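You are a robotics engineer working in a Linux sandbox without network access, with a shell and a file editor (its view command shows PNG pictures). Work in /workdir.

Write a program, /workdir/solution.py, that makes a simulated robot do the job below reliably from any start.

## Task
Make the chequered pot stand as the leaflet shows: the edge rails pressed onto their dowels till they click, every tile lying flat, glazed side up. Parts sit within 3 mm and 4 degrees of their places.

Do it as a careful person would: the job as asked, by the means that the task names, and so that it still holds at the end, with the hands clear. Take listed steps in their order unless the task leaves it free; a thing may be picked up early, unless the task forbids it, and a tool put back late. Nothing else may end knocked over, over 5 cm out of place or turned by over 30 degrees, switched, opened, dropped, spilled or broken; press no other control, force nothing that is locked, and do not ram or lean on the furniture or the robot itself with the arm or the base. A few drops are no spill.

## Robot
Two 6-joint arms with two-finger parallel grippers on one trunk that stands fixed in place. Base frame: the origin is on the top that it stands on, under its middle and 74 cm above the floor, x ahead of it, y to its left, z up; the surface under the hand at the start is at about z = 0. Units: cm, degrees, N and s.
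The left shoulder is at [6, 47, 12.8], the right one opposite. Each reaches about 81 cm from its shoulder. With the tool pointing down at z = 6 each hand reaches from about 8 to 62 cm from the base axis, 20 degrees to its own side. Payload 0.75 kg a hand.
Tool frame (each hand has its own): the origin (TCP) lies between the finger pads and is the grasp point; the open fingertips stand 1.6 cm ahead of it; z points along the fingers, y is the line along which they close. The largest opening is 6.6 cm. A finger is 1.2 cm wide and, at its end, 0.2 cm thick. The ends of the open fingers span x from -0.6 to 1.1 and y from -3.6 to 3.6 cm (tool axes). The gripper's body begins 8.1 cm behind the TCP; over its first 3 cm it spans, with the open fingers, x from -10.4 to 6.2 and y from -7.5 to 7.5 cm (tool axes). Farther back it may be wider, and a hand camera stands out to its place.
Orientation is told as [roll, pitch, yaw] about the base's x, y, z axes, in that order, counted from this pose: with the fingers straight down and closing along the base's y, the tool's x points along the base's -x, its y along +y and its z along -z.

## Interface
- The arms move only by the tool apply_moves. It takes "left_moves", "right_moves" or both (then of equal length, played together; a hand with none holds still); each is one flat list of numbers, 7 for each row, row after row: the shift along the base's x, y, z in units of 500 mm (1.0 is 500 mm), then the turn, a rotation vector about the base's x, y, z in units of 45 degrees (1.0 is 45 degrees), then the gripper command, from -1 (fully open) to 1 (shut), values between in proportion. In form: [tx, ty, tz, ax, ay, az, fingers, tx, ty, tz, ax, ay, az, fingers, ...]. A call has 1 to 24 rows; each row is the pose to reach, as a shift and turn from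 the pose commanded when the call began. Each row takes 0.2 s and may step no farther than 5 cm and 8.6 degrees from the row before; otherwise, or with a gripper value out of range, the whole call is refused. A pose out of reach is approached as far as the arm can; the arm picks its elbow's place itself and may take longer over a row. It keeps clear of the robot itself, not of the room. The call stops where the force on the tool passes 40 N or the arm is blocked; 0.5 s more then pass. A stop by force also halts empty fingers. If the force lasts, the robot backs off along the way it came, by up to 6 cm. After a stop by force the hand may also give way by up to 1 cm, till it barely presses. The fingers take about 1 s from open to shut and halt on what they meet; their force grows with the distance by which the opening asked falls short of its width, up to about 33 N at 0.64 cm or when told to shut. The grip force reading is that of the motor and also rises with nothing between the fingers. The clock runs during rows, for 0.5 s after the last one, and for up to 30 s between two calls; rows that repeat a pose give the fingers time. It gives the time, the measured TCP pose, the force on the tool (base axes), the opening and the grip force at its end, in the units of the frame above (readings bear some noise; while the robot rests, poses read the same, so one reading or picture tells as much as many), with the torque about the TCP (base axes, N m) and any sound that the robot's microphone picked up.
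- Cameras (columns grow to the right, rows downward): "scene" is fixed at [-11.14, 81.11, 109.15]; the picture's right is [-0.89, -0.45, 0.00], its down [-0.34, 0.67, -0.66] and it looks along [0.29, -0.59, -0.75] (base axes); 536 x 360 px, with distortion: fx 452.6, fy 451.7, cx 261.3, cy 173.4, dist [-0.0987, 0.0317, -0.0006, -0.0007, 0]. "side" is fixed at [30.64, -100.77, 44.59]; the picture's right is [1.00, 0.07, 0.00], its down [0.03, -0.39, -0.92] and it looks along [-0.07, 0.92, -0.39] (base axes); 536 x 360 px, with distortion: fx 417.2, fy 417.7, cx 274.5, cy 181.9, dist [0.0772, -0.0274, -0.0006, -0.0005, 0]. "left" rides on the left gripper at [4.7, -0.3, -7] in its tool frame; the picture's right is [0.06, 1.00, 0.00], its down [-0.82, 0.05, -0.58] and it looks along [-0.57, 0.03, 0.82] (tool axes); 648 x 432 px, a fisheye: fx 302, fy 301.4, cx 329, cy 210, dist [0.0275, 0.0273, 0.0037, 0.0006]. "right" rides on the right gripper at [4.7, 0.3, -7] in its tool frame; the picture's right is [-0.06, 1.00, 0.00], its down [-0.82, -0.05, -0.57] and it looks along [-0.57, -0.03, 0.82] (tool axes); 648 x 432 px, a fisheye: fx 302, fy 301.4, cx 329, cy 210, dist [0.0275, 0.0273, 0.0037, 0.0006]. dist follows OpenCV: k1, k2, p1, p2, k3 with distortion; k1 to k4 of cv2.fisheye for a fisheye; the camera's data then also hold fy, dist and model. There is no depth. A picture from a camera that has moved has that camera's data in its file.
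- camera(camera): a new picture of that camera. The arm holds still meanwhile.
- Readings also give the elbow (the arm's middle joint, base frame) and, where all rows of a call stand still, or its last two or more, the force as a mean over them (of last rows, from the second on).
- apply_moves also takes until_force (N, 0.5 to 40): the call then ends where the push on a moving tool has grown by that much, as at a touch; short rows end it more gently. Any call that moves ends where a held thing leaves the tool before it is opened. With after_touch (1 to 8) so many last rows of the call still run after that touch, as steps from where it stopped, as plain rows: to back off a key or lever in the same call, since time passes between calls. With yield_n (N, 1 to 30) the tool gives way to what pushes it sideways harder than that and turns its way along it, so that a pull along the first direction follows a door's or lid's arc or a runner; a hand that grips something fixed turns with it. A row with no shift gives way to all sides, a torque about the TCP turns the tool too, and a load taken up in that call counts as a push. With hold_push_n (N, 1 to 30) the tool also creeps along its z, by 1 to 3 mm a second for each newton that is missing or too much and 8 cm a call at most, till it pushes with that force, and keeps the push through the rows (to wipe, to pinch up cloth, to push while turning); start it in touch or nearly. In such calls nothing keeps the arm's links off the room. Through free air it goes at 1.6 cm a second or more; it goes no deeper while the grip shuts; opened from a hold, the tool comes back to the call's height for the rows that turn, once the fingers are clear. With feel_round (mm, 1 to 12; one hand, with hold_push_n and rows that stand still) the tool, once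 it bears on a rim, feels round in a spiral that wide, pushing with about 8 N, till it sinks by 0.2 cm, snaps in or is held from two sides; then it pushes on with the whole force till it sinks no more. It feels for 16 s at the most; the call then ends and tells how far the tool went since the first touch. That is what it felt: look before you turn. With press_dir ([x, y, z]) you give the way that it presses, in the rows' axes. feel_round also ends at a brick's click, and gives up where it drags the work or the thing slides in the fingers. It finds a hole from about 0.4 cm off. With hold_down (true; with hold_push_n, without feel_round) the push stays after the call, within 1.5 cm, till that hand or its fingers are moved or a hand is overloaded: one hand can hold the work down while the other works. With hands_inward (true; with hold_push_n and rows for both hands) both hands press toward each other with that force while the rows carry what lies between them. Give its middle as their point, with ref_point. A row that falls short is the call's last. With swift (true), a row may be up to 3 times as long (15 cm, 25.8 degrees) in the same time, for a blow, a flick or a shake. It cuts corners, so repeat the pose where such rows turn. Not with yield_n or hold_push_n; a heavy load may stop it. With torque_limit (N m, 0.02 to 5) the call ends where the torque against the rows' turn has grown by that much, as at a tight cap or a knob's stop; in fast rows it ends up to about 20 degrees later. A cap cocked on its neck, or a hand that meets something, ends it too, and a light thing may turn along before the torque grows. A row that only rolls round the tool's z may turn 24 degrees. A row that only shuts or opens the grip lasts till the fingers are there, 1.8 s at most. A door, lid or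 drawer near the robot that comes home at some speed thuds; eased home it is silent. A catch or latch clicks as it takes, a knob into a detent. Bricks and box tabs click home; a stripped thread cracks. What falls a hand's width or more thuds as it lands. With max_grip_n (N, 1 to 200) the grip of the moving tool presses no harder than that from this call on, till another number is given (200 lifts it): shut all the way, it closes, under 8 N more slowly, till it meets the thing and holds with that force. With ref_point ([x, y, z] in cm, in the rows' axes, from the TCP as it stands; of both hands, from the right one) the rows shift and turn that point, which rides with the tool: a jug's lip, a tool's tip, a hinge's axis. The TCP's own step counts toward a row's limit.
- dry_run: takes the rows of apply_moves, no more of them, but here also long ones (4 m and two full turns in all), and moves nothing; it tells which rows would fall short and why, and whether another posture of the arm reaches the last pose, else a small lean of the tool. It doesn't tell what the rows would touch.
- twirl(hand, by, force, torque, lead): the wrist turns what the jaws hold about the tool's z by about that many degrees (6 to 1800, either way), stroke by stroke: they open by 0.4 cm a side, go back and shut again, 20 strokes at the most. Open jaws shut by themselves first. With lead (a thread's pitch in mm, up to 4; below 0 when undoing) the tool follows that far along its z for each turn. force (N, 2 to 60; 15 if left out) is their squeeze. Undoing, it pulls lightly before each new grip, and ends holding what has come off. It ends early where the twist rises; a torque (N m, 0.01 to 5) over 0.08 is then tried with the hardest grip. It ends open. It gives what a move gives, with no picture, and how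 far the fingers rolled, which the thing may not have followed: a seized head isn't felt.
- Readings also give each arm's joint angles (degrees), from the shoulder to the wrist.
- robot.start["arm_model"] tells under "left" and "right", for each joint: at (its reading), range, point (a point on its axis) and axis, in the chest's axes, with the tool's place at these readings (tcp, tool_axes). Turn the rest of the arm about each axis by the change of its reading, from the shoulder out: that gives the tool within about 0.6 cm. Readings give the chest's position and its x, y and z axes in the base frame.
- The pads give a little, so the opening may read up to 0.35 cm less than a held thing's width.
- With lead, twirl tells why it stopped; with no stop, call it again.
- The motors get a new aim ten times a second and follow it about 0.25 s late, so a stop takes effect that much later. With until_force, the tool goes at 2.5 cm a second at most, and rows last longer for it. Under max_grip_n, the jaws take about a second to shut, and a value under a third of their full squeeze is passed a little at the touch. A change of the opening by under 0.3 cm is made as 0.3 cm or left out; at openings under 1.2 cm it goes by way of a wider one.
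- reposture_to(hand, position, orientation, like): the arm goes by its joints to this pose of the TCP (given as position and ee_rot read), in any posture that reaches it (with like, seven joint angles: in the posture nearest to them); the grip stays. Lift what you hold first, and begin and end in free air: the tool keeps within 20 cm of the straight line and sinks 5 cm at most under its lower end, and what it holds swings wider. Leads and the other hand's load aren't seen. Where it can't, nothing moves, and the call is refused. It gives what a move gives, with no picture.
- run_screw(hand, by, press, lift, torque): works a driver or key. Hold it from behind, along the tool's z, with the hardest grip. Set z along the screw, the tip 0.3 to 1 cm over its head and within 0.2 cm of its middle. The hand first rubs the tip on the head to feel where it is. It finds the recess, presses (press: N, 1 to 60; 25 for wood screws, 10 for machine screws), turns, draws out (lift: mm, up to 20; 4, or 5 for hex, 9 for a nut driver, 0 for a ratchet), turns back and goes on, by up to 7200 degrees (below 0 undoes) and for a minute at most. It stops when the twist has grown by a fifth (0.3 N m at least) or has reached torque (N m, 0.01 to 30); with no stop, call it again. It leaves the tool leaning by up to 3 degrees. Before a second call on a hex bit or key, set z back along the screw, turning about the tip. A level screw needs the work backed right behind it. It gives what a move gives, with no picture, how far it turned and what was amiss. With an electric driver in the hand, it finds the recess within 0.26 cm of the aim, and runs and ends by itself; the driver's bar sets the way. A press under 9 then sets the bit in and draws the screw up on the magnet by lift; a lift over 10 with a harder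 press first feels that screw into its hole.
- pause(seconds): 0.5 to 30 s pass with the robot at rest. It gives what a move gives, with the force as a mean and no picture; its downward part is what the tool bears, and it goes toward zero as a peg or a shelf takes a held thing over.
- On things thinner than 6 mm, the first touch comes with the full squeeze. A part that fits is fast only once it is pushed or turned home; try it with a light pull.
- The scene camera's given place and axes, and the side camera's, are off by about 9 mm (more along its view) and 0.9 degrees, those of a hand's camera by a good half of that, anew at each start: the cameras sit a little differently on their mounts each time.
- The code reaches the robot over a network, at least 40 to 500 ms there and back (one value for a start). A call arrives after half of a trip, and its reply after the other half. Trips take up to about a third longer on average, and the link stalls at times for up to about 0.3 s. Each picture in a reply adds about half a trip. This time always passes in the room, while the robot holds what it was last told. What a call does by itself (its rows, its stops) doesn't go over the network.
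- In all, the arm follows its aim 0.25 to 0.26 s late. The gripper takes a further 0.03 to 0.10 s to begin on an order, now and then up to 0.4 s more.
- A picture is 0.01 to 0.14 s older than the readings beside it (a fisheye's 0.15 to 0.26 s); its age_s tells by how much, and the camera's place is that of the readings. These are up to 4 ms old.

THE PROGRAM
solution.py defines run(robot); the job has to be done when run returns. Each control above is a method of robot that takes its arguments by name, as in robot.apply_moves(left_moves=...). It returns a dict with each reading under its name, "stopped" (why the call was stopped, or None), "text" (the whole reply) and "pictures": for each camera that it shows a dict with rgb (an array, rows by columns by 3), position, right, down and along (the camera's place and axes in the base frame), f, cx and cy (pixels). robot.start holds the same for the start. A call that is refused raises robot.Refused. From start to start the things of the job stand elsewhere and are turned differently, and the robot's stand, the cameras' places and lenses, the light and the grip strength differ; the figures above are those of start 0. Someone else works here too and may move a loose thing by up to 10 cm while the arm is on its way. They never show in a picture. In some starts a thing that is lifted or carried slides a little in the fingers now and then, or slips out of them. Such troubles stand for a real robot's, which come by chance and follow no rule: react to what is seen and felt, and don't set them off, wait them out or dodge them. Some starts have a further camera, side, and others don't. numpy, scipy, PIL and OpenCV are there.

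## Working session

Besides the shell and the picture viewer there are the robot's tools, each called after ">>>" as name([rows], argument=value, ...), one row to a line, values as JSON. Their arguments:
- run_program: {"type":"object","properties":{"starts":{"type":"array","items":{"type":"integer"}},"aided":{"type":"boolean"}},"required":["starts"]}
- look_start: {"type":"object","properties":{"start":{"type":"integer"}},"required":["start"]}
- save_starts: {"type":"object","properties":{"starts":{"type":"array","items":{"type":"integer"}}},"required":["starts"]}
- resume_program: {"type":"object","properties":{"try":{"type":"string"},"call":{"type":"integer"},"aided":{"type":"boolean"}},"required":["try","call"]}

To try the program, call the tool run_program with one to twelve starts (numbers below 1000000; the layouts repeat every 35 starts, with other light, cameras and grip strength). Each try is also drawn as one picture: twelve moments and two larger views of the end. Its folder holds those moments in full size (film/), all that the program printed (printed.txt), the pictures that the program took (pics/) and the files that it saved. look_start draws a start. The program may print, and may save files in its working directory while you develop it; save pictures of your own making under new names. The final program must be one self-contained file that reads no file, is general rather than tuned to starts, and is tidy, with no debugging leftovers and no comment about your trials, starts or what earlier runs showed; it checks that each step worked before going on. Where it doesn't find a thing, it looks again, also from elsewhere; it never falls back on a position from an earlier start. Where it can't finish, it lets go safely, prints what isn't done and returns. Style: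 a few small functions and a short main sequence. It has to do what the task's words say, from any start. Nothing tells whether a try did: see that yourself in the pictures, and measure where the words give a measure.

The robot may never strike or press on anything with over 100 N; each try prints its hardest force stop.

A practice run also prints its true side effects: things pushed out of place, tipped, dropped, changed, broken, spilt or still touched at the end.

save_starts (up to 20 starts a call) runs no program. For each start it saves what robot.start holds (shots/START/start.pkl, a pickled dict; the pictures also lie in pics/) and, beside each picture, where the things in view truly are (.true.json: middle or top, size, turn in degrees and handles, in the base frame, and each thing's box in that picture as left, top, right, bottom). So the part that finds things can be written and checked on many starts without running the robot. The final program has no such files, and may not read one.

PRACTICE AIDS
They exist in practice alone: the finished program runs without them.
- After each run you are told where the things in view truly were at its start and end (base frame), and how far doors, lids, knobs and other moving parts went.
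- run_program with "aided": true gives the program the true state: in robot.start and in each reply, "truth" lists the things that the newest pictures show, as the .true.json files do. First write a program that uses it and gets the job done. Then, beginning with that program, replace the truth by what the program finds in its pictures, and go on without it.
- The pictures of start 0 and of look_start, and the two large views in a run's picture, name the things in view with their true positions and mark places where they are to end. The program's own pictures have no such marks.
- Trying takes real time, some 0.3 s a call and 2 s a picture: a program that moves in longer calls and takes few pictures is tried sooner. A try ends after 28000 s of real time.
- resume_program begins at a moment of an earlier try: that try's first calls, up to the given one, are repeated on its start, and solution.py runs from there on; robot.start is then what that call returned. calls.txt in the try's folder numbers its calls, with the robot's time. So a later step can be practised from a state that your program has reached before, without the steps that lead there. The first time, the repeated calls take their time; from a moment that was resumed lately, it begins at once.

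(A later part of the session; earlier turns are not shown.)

```bash
cd /workdir && cat src/b_vision.py src/b2_find.py
```

```text
# ---------------------------------------------------------------- the kit (cm, each part about its middle)

TILE = (4.8, 4.8, 1.2)
SIZE = {"blue": TILE, "green": TILE, "clay": TILE, "long": (24.8, 1.8, 1.1), "short": (15.9, 1.8, 1.1),
        "upturned long": (24.8, 1.8, 1.1), "upturned short": (15.9, 1.8, 1.1),
        "edgewise long": (24.8, 1.1, 1.8), "edgewise short": (15.9, 1.1, 1.8)}
FALLEN = {"blue": ["clay"], "green": ["clay"], "long": ["upturned long", "edgewise long"],
          "short": ["upturned short", "edgewise short"]}        # how a part may lie with another face up
NAME = {kind: kind + (" tile" if size == TILE else " rail") for kind, size in SIZE.items()}
HOLE = {"long": 9.05, "short": 5.55}        # from a rail's middle to its holes
BOARD = (19.6, 24.8, 1.6)                   # its frame lies on its top, the handle towards -y
PITCH, RIB = 5.2, ((-.14, 0), (.14, 0), (-.14, .39), (.14, .39), (0, .5))
MAT = 1.2


def is_tile(kind):
    return SIZE[kind] == TILE


def is_fallen_rail(kind):
    return not is_tile(kind) and kind not in HOLE


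class Part:
    def __init__(self, kind, place):
        self.kind, self.pose, self.size = kind, place, np.array(SIZE[kind])


def leaflet_places():
    """Where each part belongs on the board, in the leaflet's order."""
    places = [Part("long", level(x, 0, .55, 90)) for x in (8.9, -8.9)]
    places += [Part("short", level(0, y, .55)) for y in (11.5, -11.5)]
    for kind, parity in (("blue", 1), ("green", 0)):
        places += [Part(kind, level((i - 1) * PITCH, (j - 1.5) * PITCH, .6))
                   for i in range(3) for j in range(4) if (i + j) % 2 == parity]
    return places


# ---------------------------------------------------------------- edges that a camera should see

TINTS = {"wood": (1, 0, -1, 0), "rib": (-2.2, 2.3, -.1, 0), "blue": (-.25, -.75, 1, 0), "green": (-.75, 1, -.25, 0),
         "clay": (1.5, -2.25, .75, 0), "dark": (0, 0, 0, -.25), "rail": (0, -.8, .8, -.25), "brass": (0, 1, -1, .08)}
FACE = {"blue": .1, "green": .05, "clay": .135}     # the least tint of a tile's upper face


def tint(rgb, name):
    """A number that is greater on the named material than round it: a weighted sum of hue and brightness."""
    total = rgb.sum(-1) + 30
    return rgb @ np.float32(TINTS[name][:3]) / total + TINTS[name][3] * np.log(total)


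class Edges:
    """Points on edges, with the edges' directions and the tint on their inner side."""

    def __init__(self, points=np.zeros((0, 3)), ways=np.zeros((0, 3)), names=()):
        self.points, self.ways = points, ways
        self.names = np.broadcast_to(np.array(names, "U5"), len(points))

    def __len__(self):
        return len(self.points)

    def __getitem__(self, keep):
        return Edges(self.points[keep], self.ways[keep], self.names[keep])

    def __add__(self, other):
        return Edges(np.vstack([self.points, other.points]), np.vstack([self.ways, other.ways]),
                     np.r_[self.names, other.names])

    def moved(self, T):
        return Edges(apply(T, self.points), self.ways @ T[:3, :3].T, self.names)


def line(a, b, step, name, margin=.2):
    length = np.linalg.norm(b - a)
    count = max(int((length - 2 * margin) / step + .5), 0)
    t = margin + (np.arange(count) + .5) * (length - 2 * margin) / max(count, 1)
    return Edges(a + np.outer(t, b - a) / length, np.tile((b - a) / length, (count, 1)), name)


def circle(centre, radius, count, name):
    a = np.arange(count) * 2 * np.pi / count
    return Edges(centre + radius * np.c_[np.cos(a), np.sin(a), 0 * a], np.c_[-np.sin(a), np.cos(a), 0 * a], name)


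def outline(vertices, eye, step, name, shortest=1.5):
    """The long edges in the silhouette of a convex solid that is seen from above."""
    flat = (vertices[:, :2] - eye[:2]) / np.maximum(eye[2] - vertices[:, 2:], .1)
    hull = vertices[cv2.convexHull(flat.astype(np.float32), returnPoints=False)[:, 0]]
    return sum((line(a, b, step, name) for a, b in zip(hull, np.roll(hull, -1, 0))
                if np.linalg.norm(b - a) > shortest), Edges())


def part_edges(kind, eye, step=.3):
    if is_tile(kind):
        low, high = (.45, .6) if kind == "clay" else (-.25, .52)    # how far its colour covers the sides
        return outline(corners(TILE[:2] + (high - low,), (0, 0, (high + low) / 2)), eye, step, kind)
    if kind not in HOLE:
        return outline(corners(SIZE[kind]), eye, step, "rail", 1)
    edges = outline(corners(SIZE[kind]), eye, step, "rail")
    for x in (-HOLE[kind], HOLE[kind]):
        edges += circle((x, 0, .55), .65, 20, "brass") + circle((x, 0, .55), .31, 8, "dark")
    return edges


def board_edges(fitted, eye):
    """Ribs and outline of the board, and the outlines of the parts that are fitted on it."""
    ribs = Edges()
    for x in (np.arange(4) - 1.5) * PITCH:
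        ribs += outline(np.array([(x + a, y, z) for y in (-10.4, 10.4) for a, z in RIB]), eye, .6, "rib")
    for y in (np.arange(5) - 2) * PITCH:
        ribs += outline(np.array([(x, y + a, z) for x in (-7.8, 7.8) for a, z in RIB]), eye, .6, "rib")
    sight = eye - ribs.points
    slant = abs(np.cross(sight, ribs.ways)[:, 2]) / sight[:, 2]
    rim = outline(corners(BOARD, (0, 0, -BOARD[2] / 2)), eye, .6, "wood")
    x, y, z = rim.points.T
    edges = ribs[(slant < .1) | ((slant < 1.6) & (ribs.points[:, 2] > .1))]
    edges += rim[(z > -.1) & ((abs(x) > 3.5) | (y > 0))]
    for part in fitted:
        own = part_edges(part.kind, apply(inv(part.pose), eye), .6)
        edges += own[own.points[:, 2] > .3].moved(part.pose)
    return edges


def behind(points, eye, parts):
    """Which points the parts hide from the eye."""
    hidden = np.zeros(len(points), bool)
    for part in parts:
        start, end = apply(inv(part.pose), eye), apply(inv(part.pose), points)
        span = np.where(abs(end - start) < 1e-9, 1e-9, end - start)
        half = part.size / 2 + (.08, .08, -.02)
        a, b = (-half - start) / span, (half - start) / span
        near, far = np.minimum(a, b).max(1), np.maximum(a, b).min(1)
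        own = (abs(end) < part.size / 2 + .01).all(1) & (end[:, 2] > .3)
        hidden |= (near < far) & (near < 1) & (far > 0) & ~own
    return hidden


# ---------------------------------------------------------------- pictures of the hand cameras

GAMMA = 1.6
FINGER = np.array([(1.735, 2.175, -3), (.83, .176, 1.55), (.83, -.012, 1.533), (-.133, -.019, 1.531),
                   (-1.953, .491, -3.4), (-2.7, .7, -5.4), (-3, .7, -7.5), (0, 9, -7.5), (2.9, 9, -3.8),
                   (2.6, .7, -3.9)])       # one finger's contour as the camera sees it, in the tool's frame


def finger(side, gap):
    return FINGER * (1, side, 1) + (0, side * gap / 2, 0)


def sample(image, pixels):
    flat = np.float32(pixels).reshape(len(pixels), -1, 2)
    values = cv2.remap(image, flat[..., 0], flat[..., 1], cv2.INTER_LINEAR, borderMode=cv2.BORDER_REPLICATE)
    return values.reshape(pixels.shape[:-1] + image.shape[2:])


class View:
    """A fisheye picture. Its pose is the one given with it until the arm corrects that."""

    def __init__(self, picture):
        self.image = np.float32(picture["rgb"])
        self.light = self.image**GAMMA
        u, _, v = np.linalg.svd(np.array([picture["right"], picture["down"], picture["along"]]).T)
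        self.pose = pose(picture["position"], u @ v)
        self.focal = np.array([picture["f"], picture["fy"]])
        self.centre = np.array([picture["cx"], picture["cy"]])
        self.lens = np.r_[np.array(picture["dist"])[::-1], 1]
        height, width = self.image.shape[:2]
        self.clear = np.zeros((height, width), np.uint8)
        cv2.circle(self.clear, (int(picture["cx"]), int(picture["cy"])), int(1.14 * picture["f"]), 1, -1)
        cv2.rectangle(self.clear, (0, 0), (width - 1, height - 1), 0, 9)

    def project(self, T, points):
        """Pixels of points that are given in the frame T."""
        p = apply(inv(self.pose) @ T, points)
        radius = np.hypot(p[..., 0], p[..., 1]) + 1e-9
        angle = np.arctan2(radius, p[..., 2])
        return p[..., :2] * (angle * np.polyval(self.lens, angle**2) / radius)[..., None] * self.focal + self.centre

    def mask_fingers(self, tool, gap):
        mask = np.zeros_like(self.clear)
        for side in (1, -1):
            contour = finger(side, gap)
            pixels = np.int32(self.project(tool, np.vstack(np.linspace(contour, np.roll(contour, -1, 0), 8, axis=1))))
            for piece in (pixels, pixels[:64], pixels[56:]):
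                cv2.fillPoly(mask, [piece], 1)
        self.clear[cv2.dilate(mask, np.ones((9, 9))) > 0] = 0

    def shows(self, T, points):
        pixels = np.clip(self.project(T, points), 0, np.array(self.clear.shape[::-1]) - 1).astype(int)
        return self.clear[pixels[..., 1], pixels[..., 0]] > 0

    def tint_at(self, T, points, name):
        return np.median(tint(sample(self.image, self.project(T, points)[None]), name))

    def normals(self, T, edges):
        pixels = self.project(T, edges.points)
        along = self.project(T, edges.points + .02 * edges.ways) - pixels
        along /= np.linalg.norm(along, axis=1, keepdims=True) + 1e-12
        return pixels, along, np.c_[-along[:, 1], along[:, 0]]

    def find_edges(self, T, edges, reach):
        """For each edge point the likeliest edge in the picture within reach, and how sure that is."""
        pixels, along, out = self.normals(T, edges)
        steps = np.arange(-reach - 4, reach + 4.1, .5)
        grid = (pixels[:, None, None] + steps[:, None, None] * out[:, None, None]
                + np.arange(-3, 4, 1.5)[:, None] * along[:, None, None])
        light = cv2.GaussianBlur(sample(self.light, grid).mean(2), (5, 1), 1.2)
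        slope, steps = np.linalg.norm(light[:, 10:-6] - light[:, 6:-10], axis=2), steps[8:-8]
        colour = np.zeros(light.shape[:2], np.float32)
        for name in set(edges.names):
            colour[edges.names == name] = tint(light[edges.names == name]**(1 / GAMMA), name)
        drop = colour[:, 3:-13] - colour[:, 13:-3]
        shade = np.log(light**(1 / GAMMA) + 10)     # beside a rail there may be shadow, so any change counts
        change = .13 * np.linalg.norm(shade[:, 3:-13] - shade[:, 13:-3], axis=2)
        drop = np.maximum(drop, change * (edges.names == "rail")[:, None])
        peak = np.zeros_like(slope, bool)
        peak[:, 1:-1] = (slope[:, 1:-1] >= slope[:, :-2]) & (slope[:, 1:-1] > slope[:, 2:])
        sure = peak * np.clip((drop - .02) / .06, 0, 1)
        score = peak * np.clip(drop, 0, .25) * np.sqrt(slope) * (1 - .5 * (steps / reach)**2)
        rows, best = np.arange(len(edges)), np.clip(score.argmax(1), 1, len(steps) - 2)
        a, b, c = (slope[rows, best + k] for k in (-1, 0, 1))
        offset = steps[best] + .25 * np.clip((a - c) / np.minimum(a - 2 * b + c, -1e-6), -1, 1)
        return pixels + offset[:, None] * out, out, sure[rows, best]

    def share(self, T, edges):
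        """The share of these edges that the picture shows where they should be."""
        if len(edges) < 3:
            return 0.0
        found, _, sure = self.find_edges(T, edges, 3)
        return float(np.mean(np.minimum(2 * sure, 1) * (np.linalg.norm(found - self.project(T, edges.points), axis=1) < 1.4)))

    def in_sight(self, edges_from, others=()):
        """A model for fit_edges: edges_from(eye) without what the fingers or other parts hide."""
        def model(T):
            eye = self.pose[:3, 3]
            edges = edges_from(apply(inv(T), eye))
            return edges[self.shows(T, edges.points) & ~behind(apply(T, edges.points), eye, others)]
        return model

    def plan_view(self, middle, half, z, cell=.2):
        """The picture laid on a level square; also which cells it shows, and their places."""
        steps = np.arange(-half, half, cell)
        grid = np.stack(np.broadcast_arrays(middle[0] + steps[:, None], middle[1] + steps, z), -1)
        seen = self.shows(np.eye(4), grid) & (np.linalg.norm(grid - self.pose[:3, 3], axis=2) < 2.4 * (self.pose[2, 3] - z))
        return sample(cv2.GaussianBlur(self.image, (0, 0), .8), self.project(np.eye(4), grid)), seen, grid


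def fit_edges(sights, start, spread, reaches=(12, 7, 4, 3), expected=None):
    """Move a model from start onto its edges in pictures, within a spread (cm, degrees) of the expected pose.
    A sight is a view and a function that gives the edges it shows at a pose. Returns the pose and the share found."""
    T, expected = start, start if expected is None else expected
    stiffness = 1 / np.array(spread, float)**2
    for reach in reaches:
        shown = [(view, model(T)) for view, model in sights]
        if min(len(edges) for _, edges in shown) < 10:
            return start, 0.0
        found, out, sure = map(np.concatenate, zip(*(view.find_edges(T, edges, reach) for view, edges in shown)))
        scale = max(.7, (reach - 1.5) / 2.2)

        def misfit(T):
            return ((np.vstack([view.project(T, edges.points) for view, edges in shown]) - found) * out).sum(1)

        for _ in range(4):
            r = misfit(T)
            J = np.stack([(misfit(T @ from_vector(e * 1e-3)) - r) * 1e3 for e in np.eye(6)], 1)
            w = sure / (1 + (r / scale)**2)**2 / (2 * scale)**2
            pull = J.T @ (w * r) + stiffness * to_vector(inv(expected) @ T)
            T = T @ from_vector(-np.linalg.solve(J.T @ (J * w[:, None]) + np.diag(stiffness), pull))
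    return T, np.mean([view.share(T, edges) for view, edges in shown])


def camera_mount(view, tool, gap):
    """The camera's true place on the gripper, from where it sees the fingers."""
    edges = Edges()
    for side in (1, -1):
        F = finger(side, gap)
        for a, b, step in ((0, 1, .28), (2, 3, .1), (3, 4, .3)):
            edges += line(*F[[a, b][::side]], step, "dark", .25)
    out = view.normals(tool, edges)[2][::2]
    dark = np.clip(tint(cv2.GaussianBlur(view.image, (0, 0), 2), "dark"), -1.5, -1.3)
    steps = np.arange(-1.54, 1.55, .14)
    shifts = np.stack(np.meshgrid(steps, steps, steps), -1).reshape(-1, 1, 3)
    pixels = view.project(tool, edges.points[::2] + shifts)
    best = shifts[(sample(dark, pixels - 4 * out) - sample(dark, pixels + 4 * out)).mean(1).argmax(), 0]
    seen, share = fit_edges([(view, lambda T: edges)], tool @ pose(best), (.5, .5, .5, .35, .35, .35), (8, 4, 3), tool)
    return inv(seen) @ view.pose, share


# ---------------------------------------------------------------- finding things anywhere in a picture

TABLE = ((-4, 60), (-62, 62))       # the part of the top that the arms can work on
SURE = .6                           # share of its edges that a thing has to show


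def on_table(points):
    (x0, x1), (y0, y1) = TABLE
    return (points[..., 0] > x0) & (points[..., 0] < x1) & (points[..., 1] > y0) & (points[..., 1] < y1)


def peaks(score, grid, least, apart, most):
    """Cells with the highest scores, no two of them close together."""
    score = np.where(on_table(grid), score, -np.inf)
    for _ in range(most):
        cell = np.unravel_index(score.argmax(), score.shape)
        if score[cell] < least:
            return
        yield cell
        score[np.linalg.norm(grid[..., :2] - grid[cell][:2], axis=2) < apart] = -np.inf


def slopes(image, seen, name, blur):
    """Which way a tint grows in a plan view, as vectors that are nearly of unit length at an edge."""
    values = cv2.GaussianBlur(tint(image, name), (0, 0), blur)
    slope = np.stack(np.gradient(values), -1) * cv2.erode(np.uint8(seen), np.ones((5, 5)))[..., None]
    return slope / (np.linalg.norm(slope, axis=2, keepdims=True) + .012 / blur)


def tile_guesses(view, kind, middle, half, z):
    image, seen, grid = view.plan_view(middle, half, z, .25)
    values = tint(image, kind)
    coloured = np.float32(seen & (values > FACE[kind]))
    strength = cv2.GaussianBlur(coloured * values, (0, 0), 5) * (cv2.GaussianBlur(coloured, (0, 0), 5) > .6)
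    slope = slopes(image, seen, kind, 1.2) @ (1, 1j)
    for cell in peaks(strength, grid, .01, 4.2, 12):
        near = np.linalg.norm(grid - grid[cell], axis=2) < 3.8
        yield level(*grid[cell], np.degrees(np.angle((slope[near]**4).sum())) / 4)


def outline_guesses(view, edges, z, middle, half, yaws, most, cell=.3):
    """Level poses at which a flat pattern of edges matches the picture best."""
    rim = int(np.linalg.norm(edges.points[:, :2], axis=1).max() / cell) + 2
    image, seen, grid = view.plan_view(middle, half + rim * cell, z, cell)
    slope = {name: np.moveaxis(slopes(image, seen, name, 1.1), 2, 0).copy() for name in set(edges.names)}
    size, scores = len(grid) - 2 * rim, []
    for yaw in yaws:
        turned, score = edges.moved(turn("z", yaw)), np.zeros((size, size), np.float32)
        for (i, j), way, name in zip(np.round(turned.points[:, :2] / cell).astype(int) + rim,
                                     np.float32(turned.ways), turned.names):
            across, along = slope[name][:, i:i + size, j:j + size]
            score += way[0] * along - way[1] * across
        scores.append(score / len(edges))
    scores, grid = np.array(scores), grid[rim:-rim, rim:-rim]
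    return [level(*grid[c], yaws[scores[(slice(None),) + c].argmax()]) for c in peaks(scores.max(0), grid, .25, 2.5, most)]


def rail_guesses(view, kind, middle, half, z):
    edges = part_edges(kind, np.array([0, 0, 1e3]), .3)
    sides = (edges.names == "rail") & (abs(edges.ways[:, 0]) > .9)
    pattern = edges[sides][::4] + edges[~sides & (edges.names == "rail")]
    return [T @ shift(z=-.25) for T in outline_guesses(view, pattern + edges[edges.names == "brass"][::3],
                                                       z + .3, middle, half, np.arange(0, 180, 3), 8)]


def rings(view, kind, T):
    """For each of a rail's holes that is in sight, whether there is brass round it."""
    found = []
    for x in (-HOLE[kind], HOLE[kind]):
        ring = circle((x, 0, .55), .48, 10, "brass").points
        beside = np.array([(x + dx, y, .55) for dx in (-1.5, -1.1, 1.1, 1.5) for y in (-.3, .3)])
        ring, beside = ring[view.shows(T, ring)], beside[view.shows(T, beside)]
        if len(ring) > 5 and len(beside) > 1:
            found.append(view.tint_at(T, ring, "brass") - view.tint_at(T, beside, "brass") > .035)
    return found


def shows_face(view, kind, T):
    """Whether a tile's outline is filled with its colour."""
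    face = np.array(list(itertools.product((-1.7, -.6, .6, 1.7), (-1.7, -.6, .6, 1.7), (.6,))))
    coloured = tint(sample(view.image, view.project(T, face)), kind) > FACE[kind]
    return (coloured & view.shows(T, face)).sum() > .3 * view.shows(T, face).sum()


def dark_bar(view, kind, T):
    """Whether a rail's outline is darker than what lies beside it and beyond an end."""
    inner = np.outer(np.r_[np.linspace(-1, 1, 9), np.linspace(-1, 1, 9), -1, 1], (SIZE[kind][0] / 2 - .7, 0, 0))
    outer = inner + np.repeat([(0, 2, 0), (0, -2, 0), (-2, 0, 0), (2, 0, 0)], (9, 9, 1, 1), 0)
    shown = view.shows(T, inner) & view.shows(T, outer)
    darker = shown & (np.subtract(*tint(sample(view.image, view.project(T, np.stack([inner, outer]))), "rail")) > .04)
    return darker.sum() > .6 * max(shown.sum(), 8) and darker[-2:].any()


def measure(view, part, spread, others=(), start=None):
    """The part's pose by its edges near where it is thought to be, and how well they bear that out."""
    model = view.in_sight(lambda eye: part_edges(part.kind, eye), others)
    T, share = fit_edges([(view, model)], part.pose if start is None else start, spread, (14, 9, 6, 4, 3), part.pose)
    if is_tile(part.kind):
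        return T, share * min(1, len(model(T)) / 40) * shows_face(view, part.kind, T)
    return T, share * (part.kind not in HOLE or any(rings(view, part.kind, T)))


def measure_loose(view, part, others=()):
    """Like measure, for a part that may lie anyhow: a tile's outline leaves its slant in some doubt."""
    if not is_tile(part.kind):
        return measure(view, part, (2, 2, .8, 2, 4, 5), others)
    spread = (2, 2, 1, 15, 15, 20)
    best = measure(view, part, spread, others)
    if .4 < best[1] < .93:
        flat = Part(part.kind, level(*best[0][:3, 3], heading(best[0])))
        slants = [turn(axis, angle) for axis in "xy" for angle in (-20, 20)]
        best = max([best] + [measure(view, flat, spread, others, flat.pose @ S) for S in slants], key=lambda fit: fit[1])
    return best


def find_parts(view, kind, middle, half, z=MAT + .5):
    guesses = (tile_guesses if is_tile(kind) else rail_guesses)(view, kind, middle, half, z)
    found = [measure_loose(view, Part(kind, guess)) for guess in guesses]
    least = .8 if kind == "clay" else SURE      # the wood comes close to its colour
    return [Part(kind, T) for T, share in found if share > least and -1.5 < T[2, 3] < 7 and tilt(T) < 45
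            and (not is_fallen_rail(kind) or dark_bar(view, kind, T))]


def measure_board(view, start, fitted, spread, others=(), reaches=(12, 7, 4, 3)):
    def model(T):
        placed = [Part(part.kind, T @ part.pose) for part in fitted]
        return view.in_sight(lambda eye: board_edges(fitted, eye), placed + list(others))(T)
    T, share = fit_edges([(view, model)], start, spread, reaches)
    return T, share * min(1, len(model(T)) / 50)


def find_board(view, middle, half, fitted=(), others=(), yaws=np.arange(0, 180, 3)):
    """The board's pose, up to a half turn, and how well the picture bears it out."""
    rim = outline(corners(BOARD, (0, 0, -BOARD[2] / 2)), np.array([0, 0, 1e3]), 1.5, "wood")
    best = None, 0.0
    for guess in (guess for z in (0, -1.2, 1.2)
                  for guess in outline_guesses(view, rim, MAT + BOARD[2] + z, middle, half, yaws, 2)):
        eye = apply(inv(guess), view.pose[:3, 3])
        away = -.7 * eye[:2] / eye[2]
        for dx, dy in ((0, 0), (1, 1), (1, 0), (0, 1), (-1, -1)):
            start = guess @ shift(*(away * (dx, dy)))
            best = max(best, measure_board(view, start, fitted, (2, 2, 1.5, 4, 4, 4), others, (16, 12, 7, 4, 3)),
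                       key=lambda result: result[1])
            if best[1] > .7:
                return best
    return best
```

```bash
cd /workdir && cat src/c_arm.py src/d_scene.py
```

```text
# ---------------------------------------------------------------- an arm with its camera

OPEN = 6.6
LIFT = np.arange(6) == 1                            # the shoulder, which is far softer than the other joints
SHOULDER_PLAY = 2.2                                 # degrees of its command that friction swallows at a reversal
BIAS_RANGE = ((-2, -1.5, -5, -5, -6, -5), (2, 2.6, 5, 5, 4, 5))     # degrees; beyond that something is in the way
RUN_UP = np.array([.5, 2.8, 1.2, 1, -1.5, -1])      # degrees, more than each joint's dead band


class Trouble(Exception):
    """A step didn't work."""


class Arm:
    def __init__(self, robot, name):
        self.robot, self.name, self.side = robot, name, 1 if name == "left" else -1
        self.reply = robot.start
        self.aim = self.read()          # the pose last commanded
        self.bias = 1.0 * LIFT          # command less reading, for each joint
        self.error = np.zeros(9)        # true less read: six joint angles and a shift
        self.gap = OPEN                 # the opening last commanded
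        self.held = None                # the part in the fingers, in the tool's frame
        self.origin = None              # where that part was taken
        self.shunned = []               # poses at which it has been stopped or has missed a part
        self.clicks = 0                 # snaps heard, less the pops of rails coming off
        view = View(robot.start["pictures"][name])
        self.given_mount = inv(self.aim) @ view.pose
        self.mount, self.mount_share = camera_mount(view, self.aim, self.opening())

    def value(self, key):
        return np.array(self.reply[f"{self.name}_{key}"], float)

    def opening(self):
        return float(self.value("opening"))

    def read(self):
        rotation = Rotation.from_euler("xyz", self.value("ee_rot"), degrees=True).as_matrix()
        return pose(self.value("position"), rotation) @ DOWN

    def correct(self, read, error=None):
        error = self.error if error is None else error
        return pose(error[6:]) @ forward(self.side, joints(self.side, read) + error[:6])

    def tool(self):
        return self.correct(self.read())

    def joints_for(self, tool):
        return joints(self.side, pose(-self.error[6:]) @ tool) - self.error[:6]

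    def call(self, control, **arguments):
        try:
            reply = control(**arguments)
        except self.robot.Refused as refusal:
            raise Trouble(refusal)
        heard = str(reply.get("heard"))
        self.clicks += heard.count("snap") - heard.count("pop")
        return reply

    def look(self):
        view = View(self.call(self.robot.camera, camera=self.name)["pictures"][self.name])
        view.read = view.pose @ inv(self.given_mount)
        view.tool = self.correct(view.read)
        view.pose = view.tool @ self.mount
        view.mask_fingers(view.tool, self.opening() + (.1 if self.held else 0))
        return view

    def move(self, aim, control, **arguments):
        self.reply, self.aim = self.call(control, **arguments), aim
        halt = self.reply["stopped"] or next((key for key in self.reply if "out of reach" in key), None)
        if halt:
            self.aim = self.read()
            self.shunned.append(self.tool())
            raise Trouble(halt)

    def play(self, poses):
        """Command the poses one after another."""
        fingers = 1 - 2 * self.gap / OPEN
        for first in range(0, len(poses), 24):
            chunk = poses[first:first + 24]
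            rows = [np.r_[difference(T, self.aim) / (50, 50, 50, 45, 45, 45), fingers] for T in chunk]
            self.move(chunk[-1], self.robot.apply_moves, **{self.name + "_moves": np.ravel(rows).tolist()})

    def unbend(self, tool):
        """Go to a pose by the joints, which also brings back an elbow that is stretched past straight."""
        orientation = Rotation.from_matrix((tool @ DOWN)[:3, :3]).as_euler("xyz", degrees=True)
        self.move(tool, self.robot.reposture_to, hand=self.name, position=tool[:3, 3].tolist(),
                  orientation=orientation.tolist(), like=np.insert(joints(self.side, tool), 2, 0).tolist())

    def angles(self):
        return joints(self.side, self.read())

    def drive(self, *stages, speed=1.5):
        """Command one set of joint angles after another, at so many cm a row."""
        q, poses = joints(self.side, self.aim), []
        for goal in stages:
            step = difference(forward(self.side, goal), forward(self.side, q))
            rows = int(max(np.linalg.norm(step[:3]) / speed, np.linalg.norm(step[3:]) / 7.5, abs(goal - q).max() / 7.5)) + 1
            poses += [forward(self.side, between) for between in np.linspace(q, goal, rows + 1)[1:]]
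            q = goal
        self.play(poses)

    def travel(self, *tools, speed=3.5):
        """Go through these poses, to within a centimetre or two."""
        stages = [self.joints_for(tool) + self.bias * ~LIFT for tool in tools]
        self.drive(*stages, stages[-1], speed=speed)
        miss = self.joints_for(tools[-1]) - self.angles()
        if abs(miss).max() > 12:
            raise Trouble(f"the {self.name} arm didn't get where it was sent")
        self.bias = np.clip(self.bias + .8 * miss * ~LIFT, *BIAS_RANGE)

    def glide(self, tool, gain=.6):
        """Come down on a pose nearby, always in the same way so that friction repeats. Learns from the miss."""
        goal = self.joints_for(tool)
        stages = [goal + self.bias - RUN_UP * left for left in (1, 1, .7, .4, .2, .07, 0, 0)]
        if self.tool()[2, 3] < tool[2, 3] + .7:
            stages[:0] = [joints(self.side, self.aim) - LIFT * RUN_UP] * 2
        self.drive(stages[0], *stages)
        self.bias = np.clip(self.bias + gain * (goal - self.angles()), *BIAS_RANGE)
        return difference(tool, self.tool())

    def settle(self, tool, tolerance, tries=5):
        """Glide until the tool is that near to its goal."""
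        for _ in range(tries):
            miss = self.glide(tool)
            if np.hypot(*miss[:2]) < tolerance and abs(miss[2]) < 1.5 * tolerance and abs(miss[3:]).max() < 7 * tolerance:
                return True
        return False

    def lever(self, tool):
        """How far the tool sinks for each degree of the shoulder."""
        return np.radians(np.hypot(*(tool[:2, 3] - SHOULDER[:2] * (1, self.side))))

    def raised(self, tool, height):
        """The pose from which the shoulder alone lowers the tool to this one."""
        return self.correct(forward(self.side, self.joints_for(tool) - LIFT * height / self.lever(tool)))

    def push(self, tool, wind=0.0):
        """Command a pose without a run-up; wind is by how many degrees more the shoulder is to bear down."""
        q = self.joints_for(tool) + self.bias + LIFT * wind
        self.drive(q, q, speed=1)

    def rise(self, height):
        """Lift by the shoulder alone, which hardly sways the tool."""
        q, lever = joints(self.side, self.aim), self.lever(self.tool())
        goal = self.angles()[1] - height / lever
        q[1] = goal + self.bias[1] - SHOULDER_PLAY
        for _ in range(3):
            self.drive(q, q, speed=2)
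            short = self.angles()[1] - goal
            if height < 0 or short * lever < height / 3:
                return
            q[1] -= short

    def fingers(self, gap):
        self.gap = gap
        self.play([self.aim])
        return self.opening()


# ---------------------------------------------------------------- what is known of the table

BODY = np.vstack([corners((16.6, y, 3), (-2.1, 0, -9.6)) for y in (15, 5)])                 # in the tool's frame
JAWS = np.vstack([corners((2, 7.8, 0), (0, 0, 1.6)), corners((4, 11.6, 0), (0, 0, -2))])    # when they are open
PLINTH = (9.8, 6.1)                                     # radius and height of an arm's base
CARRY = 10.0                                            # height at which the tool crosses the table
SURVEY = ((14, 4, 0), (26, 16, 90), (30, 28, 90), (42, 24, 90), (46, 16, 90))       # x, y and yaw of views
SEARCH = ((38, 2, 90), (38, 20, 45), (42, 36, 45), (26, 42, 0), (18, 26, 45), (16, 10, 45))
ERROR_SPREAD = (1.2, .5, .5, 3, 1.3, 2.5, .6, .6, .6)   # how far readings err: six joints and a shift


class Scene:
    def __init__(self, robot):
        self.arms = [Arm(robot, "right"), Arm(robot, "left")]
        self.active = None      # the arm that isn't parked
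        self.begun = False      # whether any part has been taken yet
        self.board = None
        self.leaflet = None     # frame at the foot of the leaflet, which leans back behind the board
        self.loose = []         # parts that lie about
        self.fitted = []        # parts in their places, in the board's frame
        self.unchecked = []     # tiles among them that are to be looked at once more

    def open_places(self):
        return [place for place in leaflet_places()
                if all(distance(part.pose, place.pose) > 2 for part in self.fitted)]

    def rails(self):
        return [part for part in self.fitted if not is_tile(part.kind)]

    def clicks(self):
        return sum(arm.clicks for arm in self.arms)

    def others(self, part=None):
        fitted = [Part(other.kind, self.board @ other.pose) for other in self.fitted if other is not part]
        return fitted + [other for other in self.loose if other is not part]

    def on_board(self, part):
        return (abs(apply(inv(self.board), part.pose[:3, 3])[:2]) < np.array(BOARD[:2]) / 2 + 1).all()

    def leaflet_room(self, points):
        if self.leaflet is None:
            return np.inf
        x, y, z = apply(inv(self.leaflet), points).T
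        return np.maximum(.57 * z - x, abs(y) - 23).min()

    def note(self, part, eye):
        """Enter a part that was seen from eye, unless it is known already or only printed on the leaflet."""
        sight = part.pose[:3, 3] - eye

        def same(other):
            if is_tile(other.kind) != is_tile(part.kind):
                return False
            if is_fallen_rail(part.kind):
                ends = apply(inv(other.pose) @ part.pose, np.outer((-.3, .3), part.size * (1, 0, 0)))
                return (abs(ends[:, :2]) < (other.size[0] / 2 + 3, 2)).all()
            aside = np.linalg.norm(np.cross(other.pose[:3, 3] - eye, sight)) / np.linalg.norm(sight)
            near = distance(part.pose, other.pose) < 2.6
            return near and other in self.loose or other.kind == part.kind and aside < (1.5 if is_tile(part.kind) else 2.2)

        if not any(same(other) for other in self.others()) and self.leaflet_room(part.pose[None, :3, 3]) > 1:
            self.loose.append(part)

    def lying(self, *kinds):
        return [part for part in self.loose if part.kind in kinds]

    def lacks(self, kind):
        return len(self.lying(kind)) < sum(place.kind == kind for place in self.open_places())


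def margins(scene, arm, tool):
    """For a tool pose: the joint angles, how near they come to their ends, and the room round gripper and load."""
    q = arm.joints_for(tool)
    body, jaws = apply(tool, BODY), apply(tool, JAWS)
    points = np.vstack([body, apply(tool @ arm.held.pose, corners(arm.held.size))]) if arm.held else body
    x, y, z = np.vstack([points, jaws]).T
    out = np.hypot(x - SHOULDER[0], abs(y) - SHOULDER[1])
    plinth = np.linalg.norm(np.maximum(np.c_[out, z] - PLINTH, 0), axis=1) - 1.5
    mast = np.hypot(x - 1.2 + .36 * z, y) - 5
    room = min(body[:, 2].min() - 3, scene.leaflet_room(points), plinth.min(), out.min() - 5, mast.min())
    return q, np.minimum(q - JOINT_RANGE[:, 0], JOINT_RANGE[:, 1] - q).min(), room


def strain(scene, arm, tool, spin=0.0):
    """How awkward a tool pose is for the arm, whose last joint should be near spin; infinite if it can't be had."""
    q, margin, room = margins(scene, arm, tool)
    if margin < 6 or room < -.5:
        return np.inf
    excess = np.array([(60 - q[2]) / 12, (abs(q[3]) - 20) / 25, (45 - q[4]) / 12, (22 - margin) / 10, 3 - room])
    shunned = sum(np.linalg.norm((tool - T)[:3, 3]) < 5 and angle(tool, T) < 7 for T in arm.shunned)
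    return float((np.maximum(excess, 0)**2).sum()) + ((q[5] - spin) / 150)**2 + 8 * shunned + 30 * (room < .5)


def sweep(arm, start, end, speed, bow, early):
    """Tool poses from start to end on a line that is bowed towards the arm's easiest spot.
    The tool turns about the vertical the way that the wrist allows, early or late."""
    step = arm.joints_for(end) - arm.joints_for(start)
    yaw = heading(end @ turn("z", 90)) - heading(start @ turn("z", 90))
    yaw += 360 * round((arm.side * (step[5] - step[0]) - yaw) / 360)
    tip = difference(turn("z", -yaw) @ end, start)[3:]
    t = np.linspace(0, 1, 41)
    inward = np.r_[(28, 22 * arm.side) - (start + end)[:2, 3] / 2, 0]
    line = start[:3, 3] + np.outer(t, (end - start)[:3, 3]) + np.outer(bow * np.sin(np.pi * t), inward)
    turned = t + early * t * (1 - t)
    rows = np.maximum(np.linalg.norm(np.diff(line, axis=0), axis=1) / speed / .9,
                      np.diff(turned) * (abs(yaw) + np.linalg.norm(tip)) / 6.5)
    rows = np.r_[0, np.cumsum(rows + 1e-9)]
    marks = np.linspace(0, rows[-1], int(rows[-1]) + 2)
    marks = np.r_[marks[1] / 3, marks[1:-1], rows[-1] - marks[1] / 3, rows[-1]]
    return [pose(p, (turn("z", a * yaw) @ from_vector(np.r_[0, 0, 0, a * tip]) @ start)[:3, :3])
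            for *p, a in zip(*(np.interp(marks, rows, values) for values in (*line.T, turned)))]


def route(scene, arm, start, end, speed):
    """The straightest sweep that keeps the arm within its range and clear of things."""
    best, most = None, -np.inf
    for bow in (0, .3, .6, 1):
        for early in (0, -.9, .9):
            tools = sweep(arm, start, end, speed, bow, early)
            spare = [min(margin / 3 - 1.5, room - 1.5) for _, margin, room in (margins(scene, arm, T) for T in tools)]
            if min(spare) >= min(spare[0], spare[-1], .5) - .5:
                return tools
            if min(spare) > most:
                best, most = tools, min(spare)
    return best


def go(scene, arm, tool, speed=3.5):
    """Travel to a tool pose above everything on the table, with the other arm out of the way."""
    if scene.active not in (None, arm):
        park(scene, scene.active)
    scene.active = arm
    here, stops = arm.tool(), []
    if distance(tool, here) > 1.5 or angle(tool, here) > 12:
        start, end = (shift(z=max(CARRY - T[2, 3], 0)) @ T for T in (here, tool))
        stops = [start] + route(scene, arm, start, end, speed)
    arm.travel(*stops, tool, speed=speed)


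def park(scene, arm):
    scene.active, rest = None, shift(27, 42 * arm.side, 22) @ DOWN
    for _ in range(3):
        if arm.value("joint angles")[3] < 20 and arm.tool()[2, 3] > 15:
            arm.unbend(rest)
    go(scene, arm, rest)
    scene.active = None


def view_from(scene, arm, x, y, yaw, height=20, lean=15):
    """A picture from above a point, or from as near to it as the arm comes with ease."""
    for back in np.arange(0, 1, .05):
        spot = (1 - back) * np.array([x, y]) + back * np.array([25, 25 * arm.side])
        tool = level(*spot, height, yaw * arm.side) @ DOWN @ turn("y", lean)
        if strain(scene, arm, tool) < 4:
            go(scene, arm, tool)
            return arm.look()
    raise Trouble(f"the {arm.name} arm can't look there")


# ---------------------------------------------------------------- the board and the arms' errors

def handle_side(view, board):
    """The board's pose, turned so that its handle lies towards -y; None if the picture leaves that open."""
    handle = np.array([(x, -y, -.4) for x in (-1.3, 1.3) for y in (13.3, 14, 14.7)])
    woods = []
    for T in (board, board @ turn("z", 180)):
        seen = handle[view.shows(T, handle)]
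        beside = np.vstack([handle + (4, 0, 0), handle - (4, 0, 0)])
        beside = beside[view.shows(T, beside)]
        if len(seen) < 3 or len(beside) < 3:
            woods.append(0.0)
        else:
            woods.append(view.tint_at(T, seen, "wood") - view.tint_at(T, beside, "wood"))
    return (board if woods[0] > woods[1] else board @ turn("z", 180)) if max(woods) > .04 else None


def in_fingers(arm, view):
    return [Part(arm.held.kind, view.tool @ arm.held.pose)] if arm.held else []


def keep_board(scene, seen):
    scene.board = level(*seen[:2, 3], MAT + BOARD[2], heading(seen))
    return seen


def locate_board(scene, arm):
    """Look for the board from one place after another."""
    near = [] if scene.board is None else [scene.board[:2, 3]]
    for x, y in near + [(36, 0), (36, -12), (36, 12), (26, 0), (36, -24), (36, 24)]:
        view = view_from(scene, arm, x, y, 90, 20, 20)
        yaws = np.arange(0, 180, 3) if scene.board is None else heading(scene.board) + np.arange(-60, 61, 3)
        board, share = find_board(view, (x, y), 25, scene.fitted, in_fingers(arm, view), yaws)
        if share > SURE and scene.board is None:
            board = handle_side(view, board)
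        if share > SURE and board is not None:
            return keep_board(scene, board)
    raise Trouble("the board isn't to be seen")


def see_board(scene, arm, view, hiding=()):
    """The board's pose as this picture shows it near where it was; None if it doesn't."""
    hiding = in_fingers(arm, view) + scene.loose + list(hiding)
    seen, share = measure_board(view, scene.board, scene.fitted, (1, 1, .3, .8, .8, 2), hiding)
    if share < .7:
        starts = [scene.board @ shift(x, y) for x in (-.6, 0, .6) for y in (-.6, 0, .6) if x or y]
        fits = [measure_board(view, start, scene.fitted, (1, 1, .3, .8, .8, 2), hiding) for start in starts]
        seen, share = max([(seen, share)] + fits, key=lambda fit: fit[1])
    return keep_board(scene, seen) if share > .55 else None


def fit_errors(scene, sights):
    """Fit the errors of both arms' readings, and the board's place, to sights of the board.
    A sight is (arm, tool pose as read, board in the tool's frame). Returns the misfit."""
    def errors(x):
        return dict(zip(scene.arms, x[3:].reshape(2, 9)))

    def misfit(x):
        board, error = level(x[0], x[1], MAT + BOARD[2], x[2]), errors(x)
        tools = [arm.correct(read, error[arm]) for arm, read, _ in sights]
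        seen = [difference(tool @ sight[2], board) / np.repeat((.07, .25), 3) for tool, sight in zip(tools, sights)]
        strayed = [(tool - sight[1])[:3, 3] / .8 for tool, sight in zip(tools, sights)]
        return np.r_[np.ravel(seen), np.ravel(strayed), x[3:] / np.tile(ERROR_SPREAD, 2)]

    fit = least_squares(misfit, np.r_[scene.board[:2, 3], heading(scene.board), np.zeros(18)], loss="soft_l1")
    scene.board = level(*fit.x[:2], MAT + BOARD[2], fit.x[2])
    for arm, error in errors(fit.x).items():
        arm.error = error
    return np.sqrt(np.mean(fit.fun[:6 * len(sights)]**2))


def calibrate(scene):
    """Let both arms look at the board from several sides until their views agree."""
    for arm in scene.arms:
        park(scene, arm)
    for _ in range(3):
        locate_board(scene, scene.arms[0])
        sights = []
        for arm in scene.arms:
            for dx, dy, height, yaw, lean in ((0, 5, 18, 90, 20), (1, 4, 10, 90, 22), (-3, 5, 12, 45, 15), (-5, 6, 13, 0, 10)):
                x, y = scene.board[:2, 3]
                view = view_from(scene, arm, x + dx, y + dy * arm.side, yaw, height, lean)
                seen, share = find_board(view, (x, y), 5, yaws=heading(scene.board) + np.arange(-12, 13, 3))
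                if share > .7:
                    sights.append((arm, view.read, inv(view.tool) @ seen))
                    misfit = fit_errors(scene, sights)
        if all(sum(sight[0] is arm for sight in sights) >= 3 for arm in scene.arms) and misfit < 2:
            scene.leaflet = shift(*scene.board[:2, 3] + (15.2, -2))
            return
    raise Trouble("the hand cameras' views of the board don't agree")


# ---------------------------------------------------------------- the loose parts

def look_round(scene, arm, spots):
    """Enter the loose parts that are seen from above these spots (x, y, yaw), upright and near ones first."""
    kinds = {place.kind for place in scene.open_places()}
    kinds |= {fallen for kind in kinds for fallen in FALLEN[kind] if scene.begun and scene.lacks(kind)}
    sightings = []
    for spot in spots:
        view = view_from(scene, arm, *spot)
        for kind in sorted(kinds):
            parts = find_parts(view, kind, view.pose[:2, 3], 32)
            if scene.begun:
                parts += find_parts(view, kind, scene.board[:2, 3], 13, scene.board[2, 3] + 1.3)
            sightings += [((kind not in FALLEN, np.linalg.norm((part.pose - view.pose)[:3, 3])), part, view.pose[:3, 3])
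                          for part in parts if kind not in HOLE or sum(rings(view, kind, part.pose)) == 2]
    for _, part, eye in sorted(sightings, key=cost_of):
        scene.note(part, eye)


def survey(scene):
    for arm in scene.arms[::-1]:
        look_round(scene, arm, [(x, y * arm.side, yaw) for x, y, yaw in SURVEY])


def search(scene, kind):
    """Look from one place after another until a loose part of the kind is known."""
    for spots in (SEARCH, SURVEY):
        for arm in sorted(scene.arms, key=lambda arm: arm is not scene.active):
            for x, y, yaw in spots:
                if scene.lying(kind):
                    return
                look_round(scene, arm, [(x, y * arm.side, yaw)])
```

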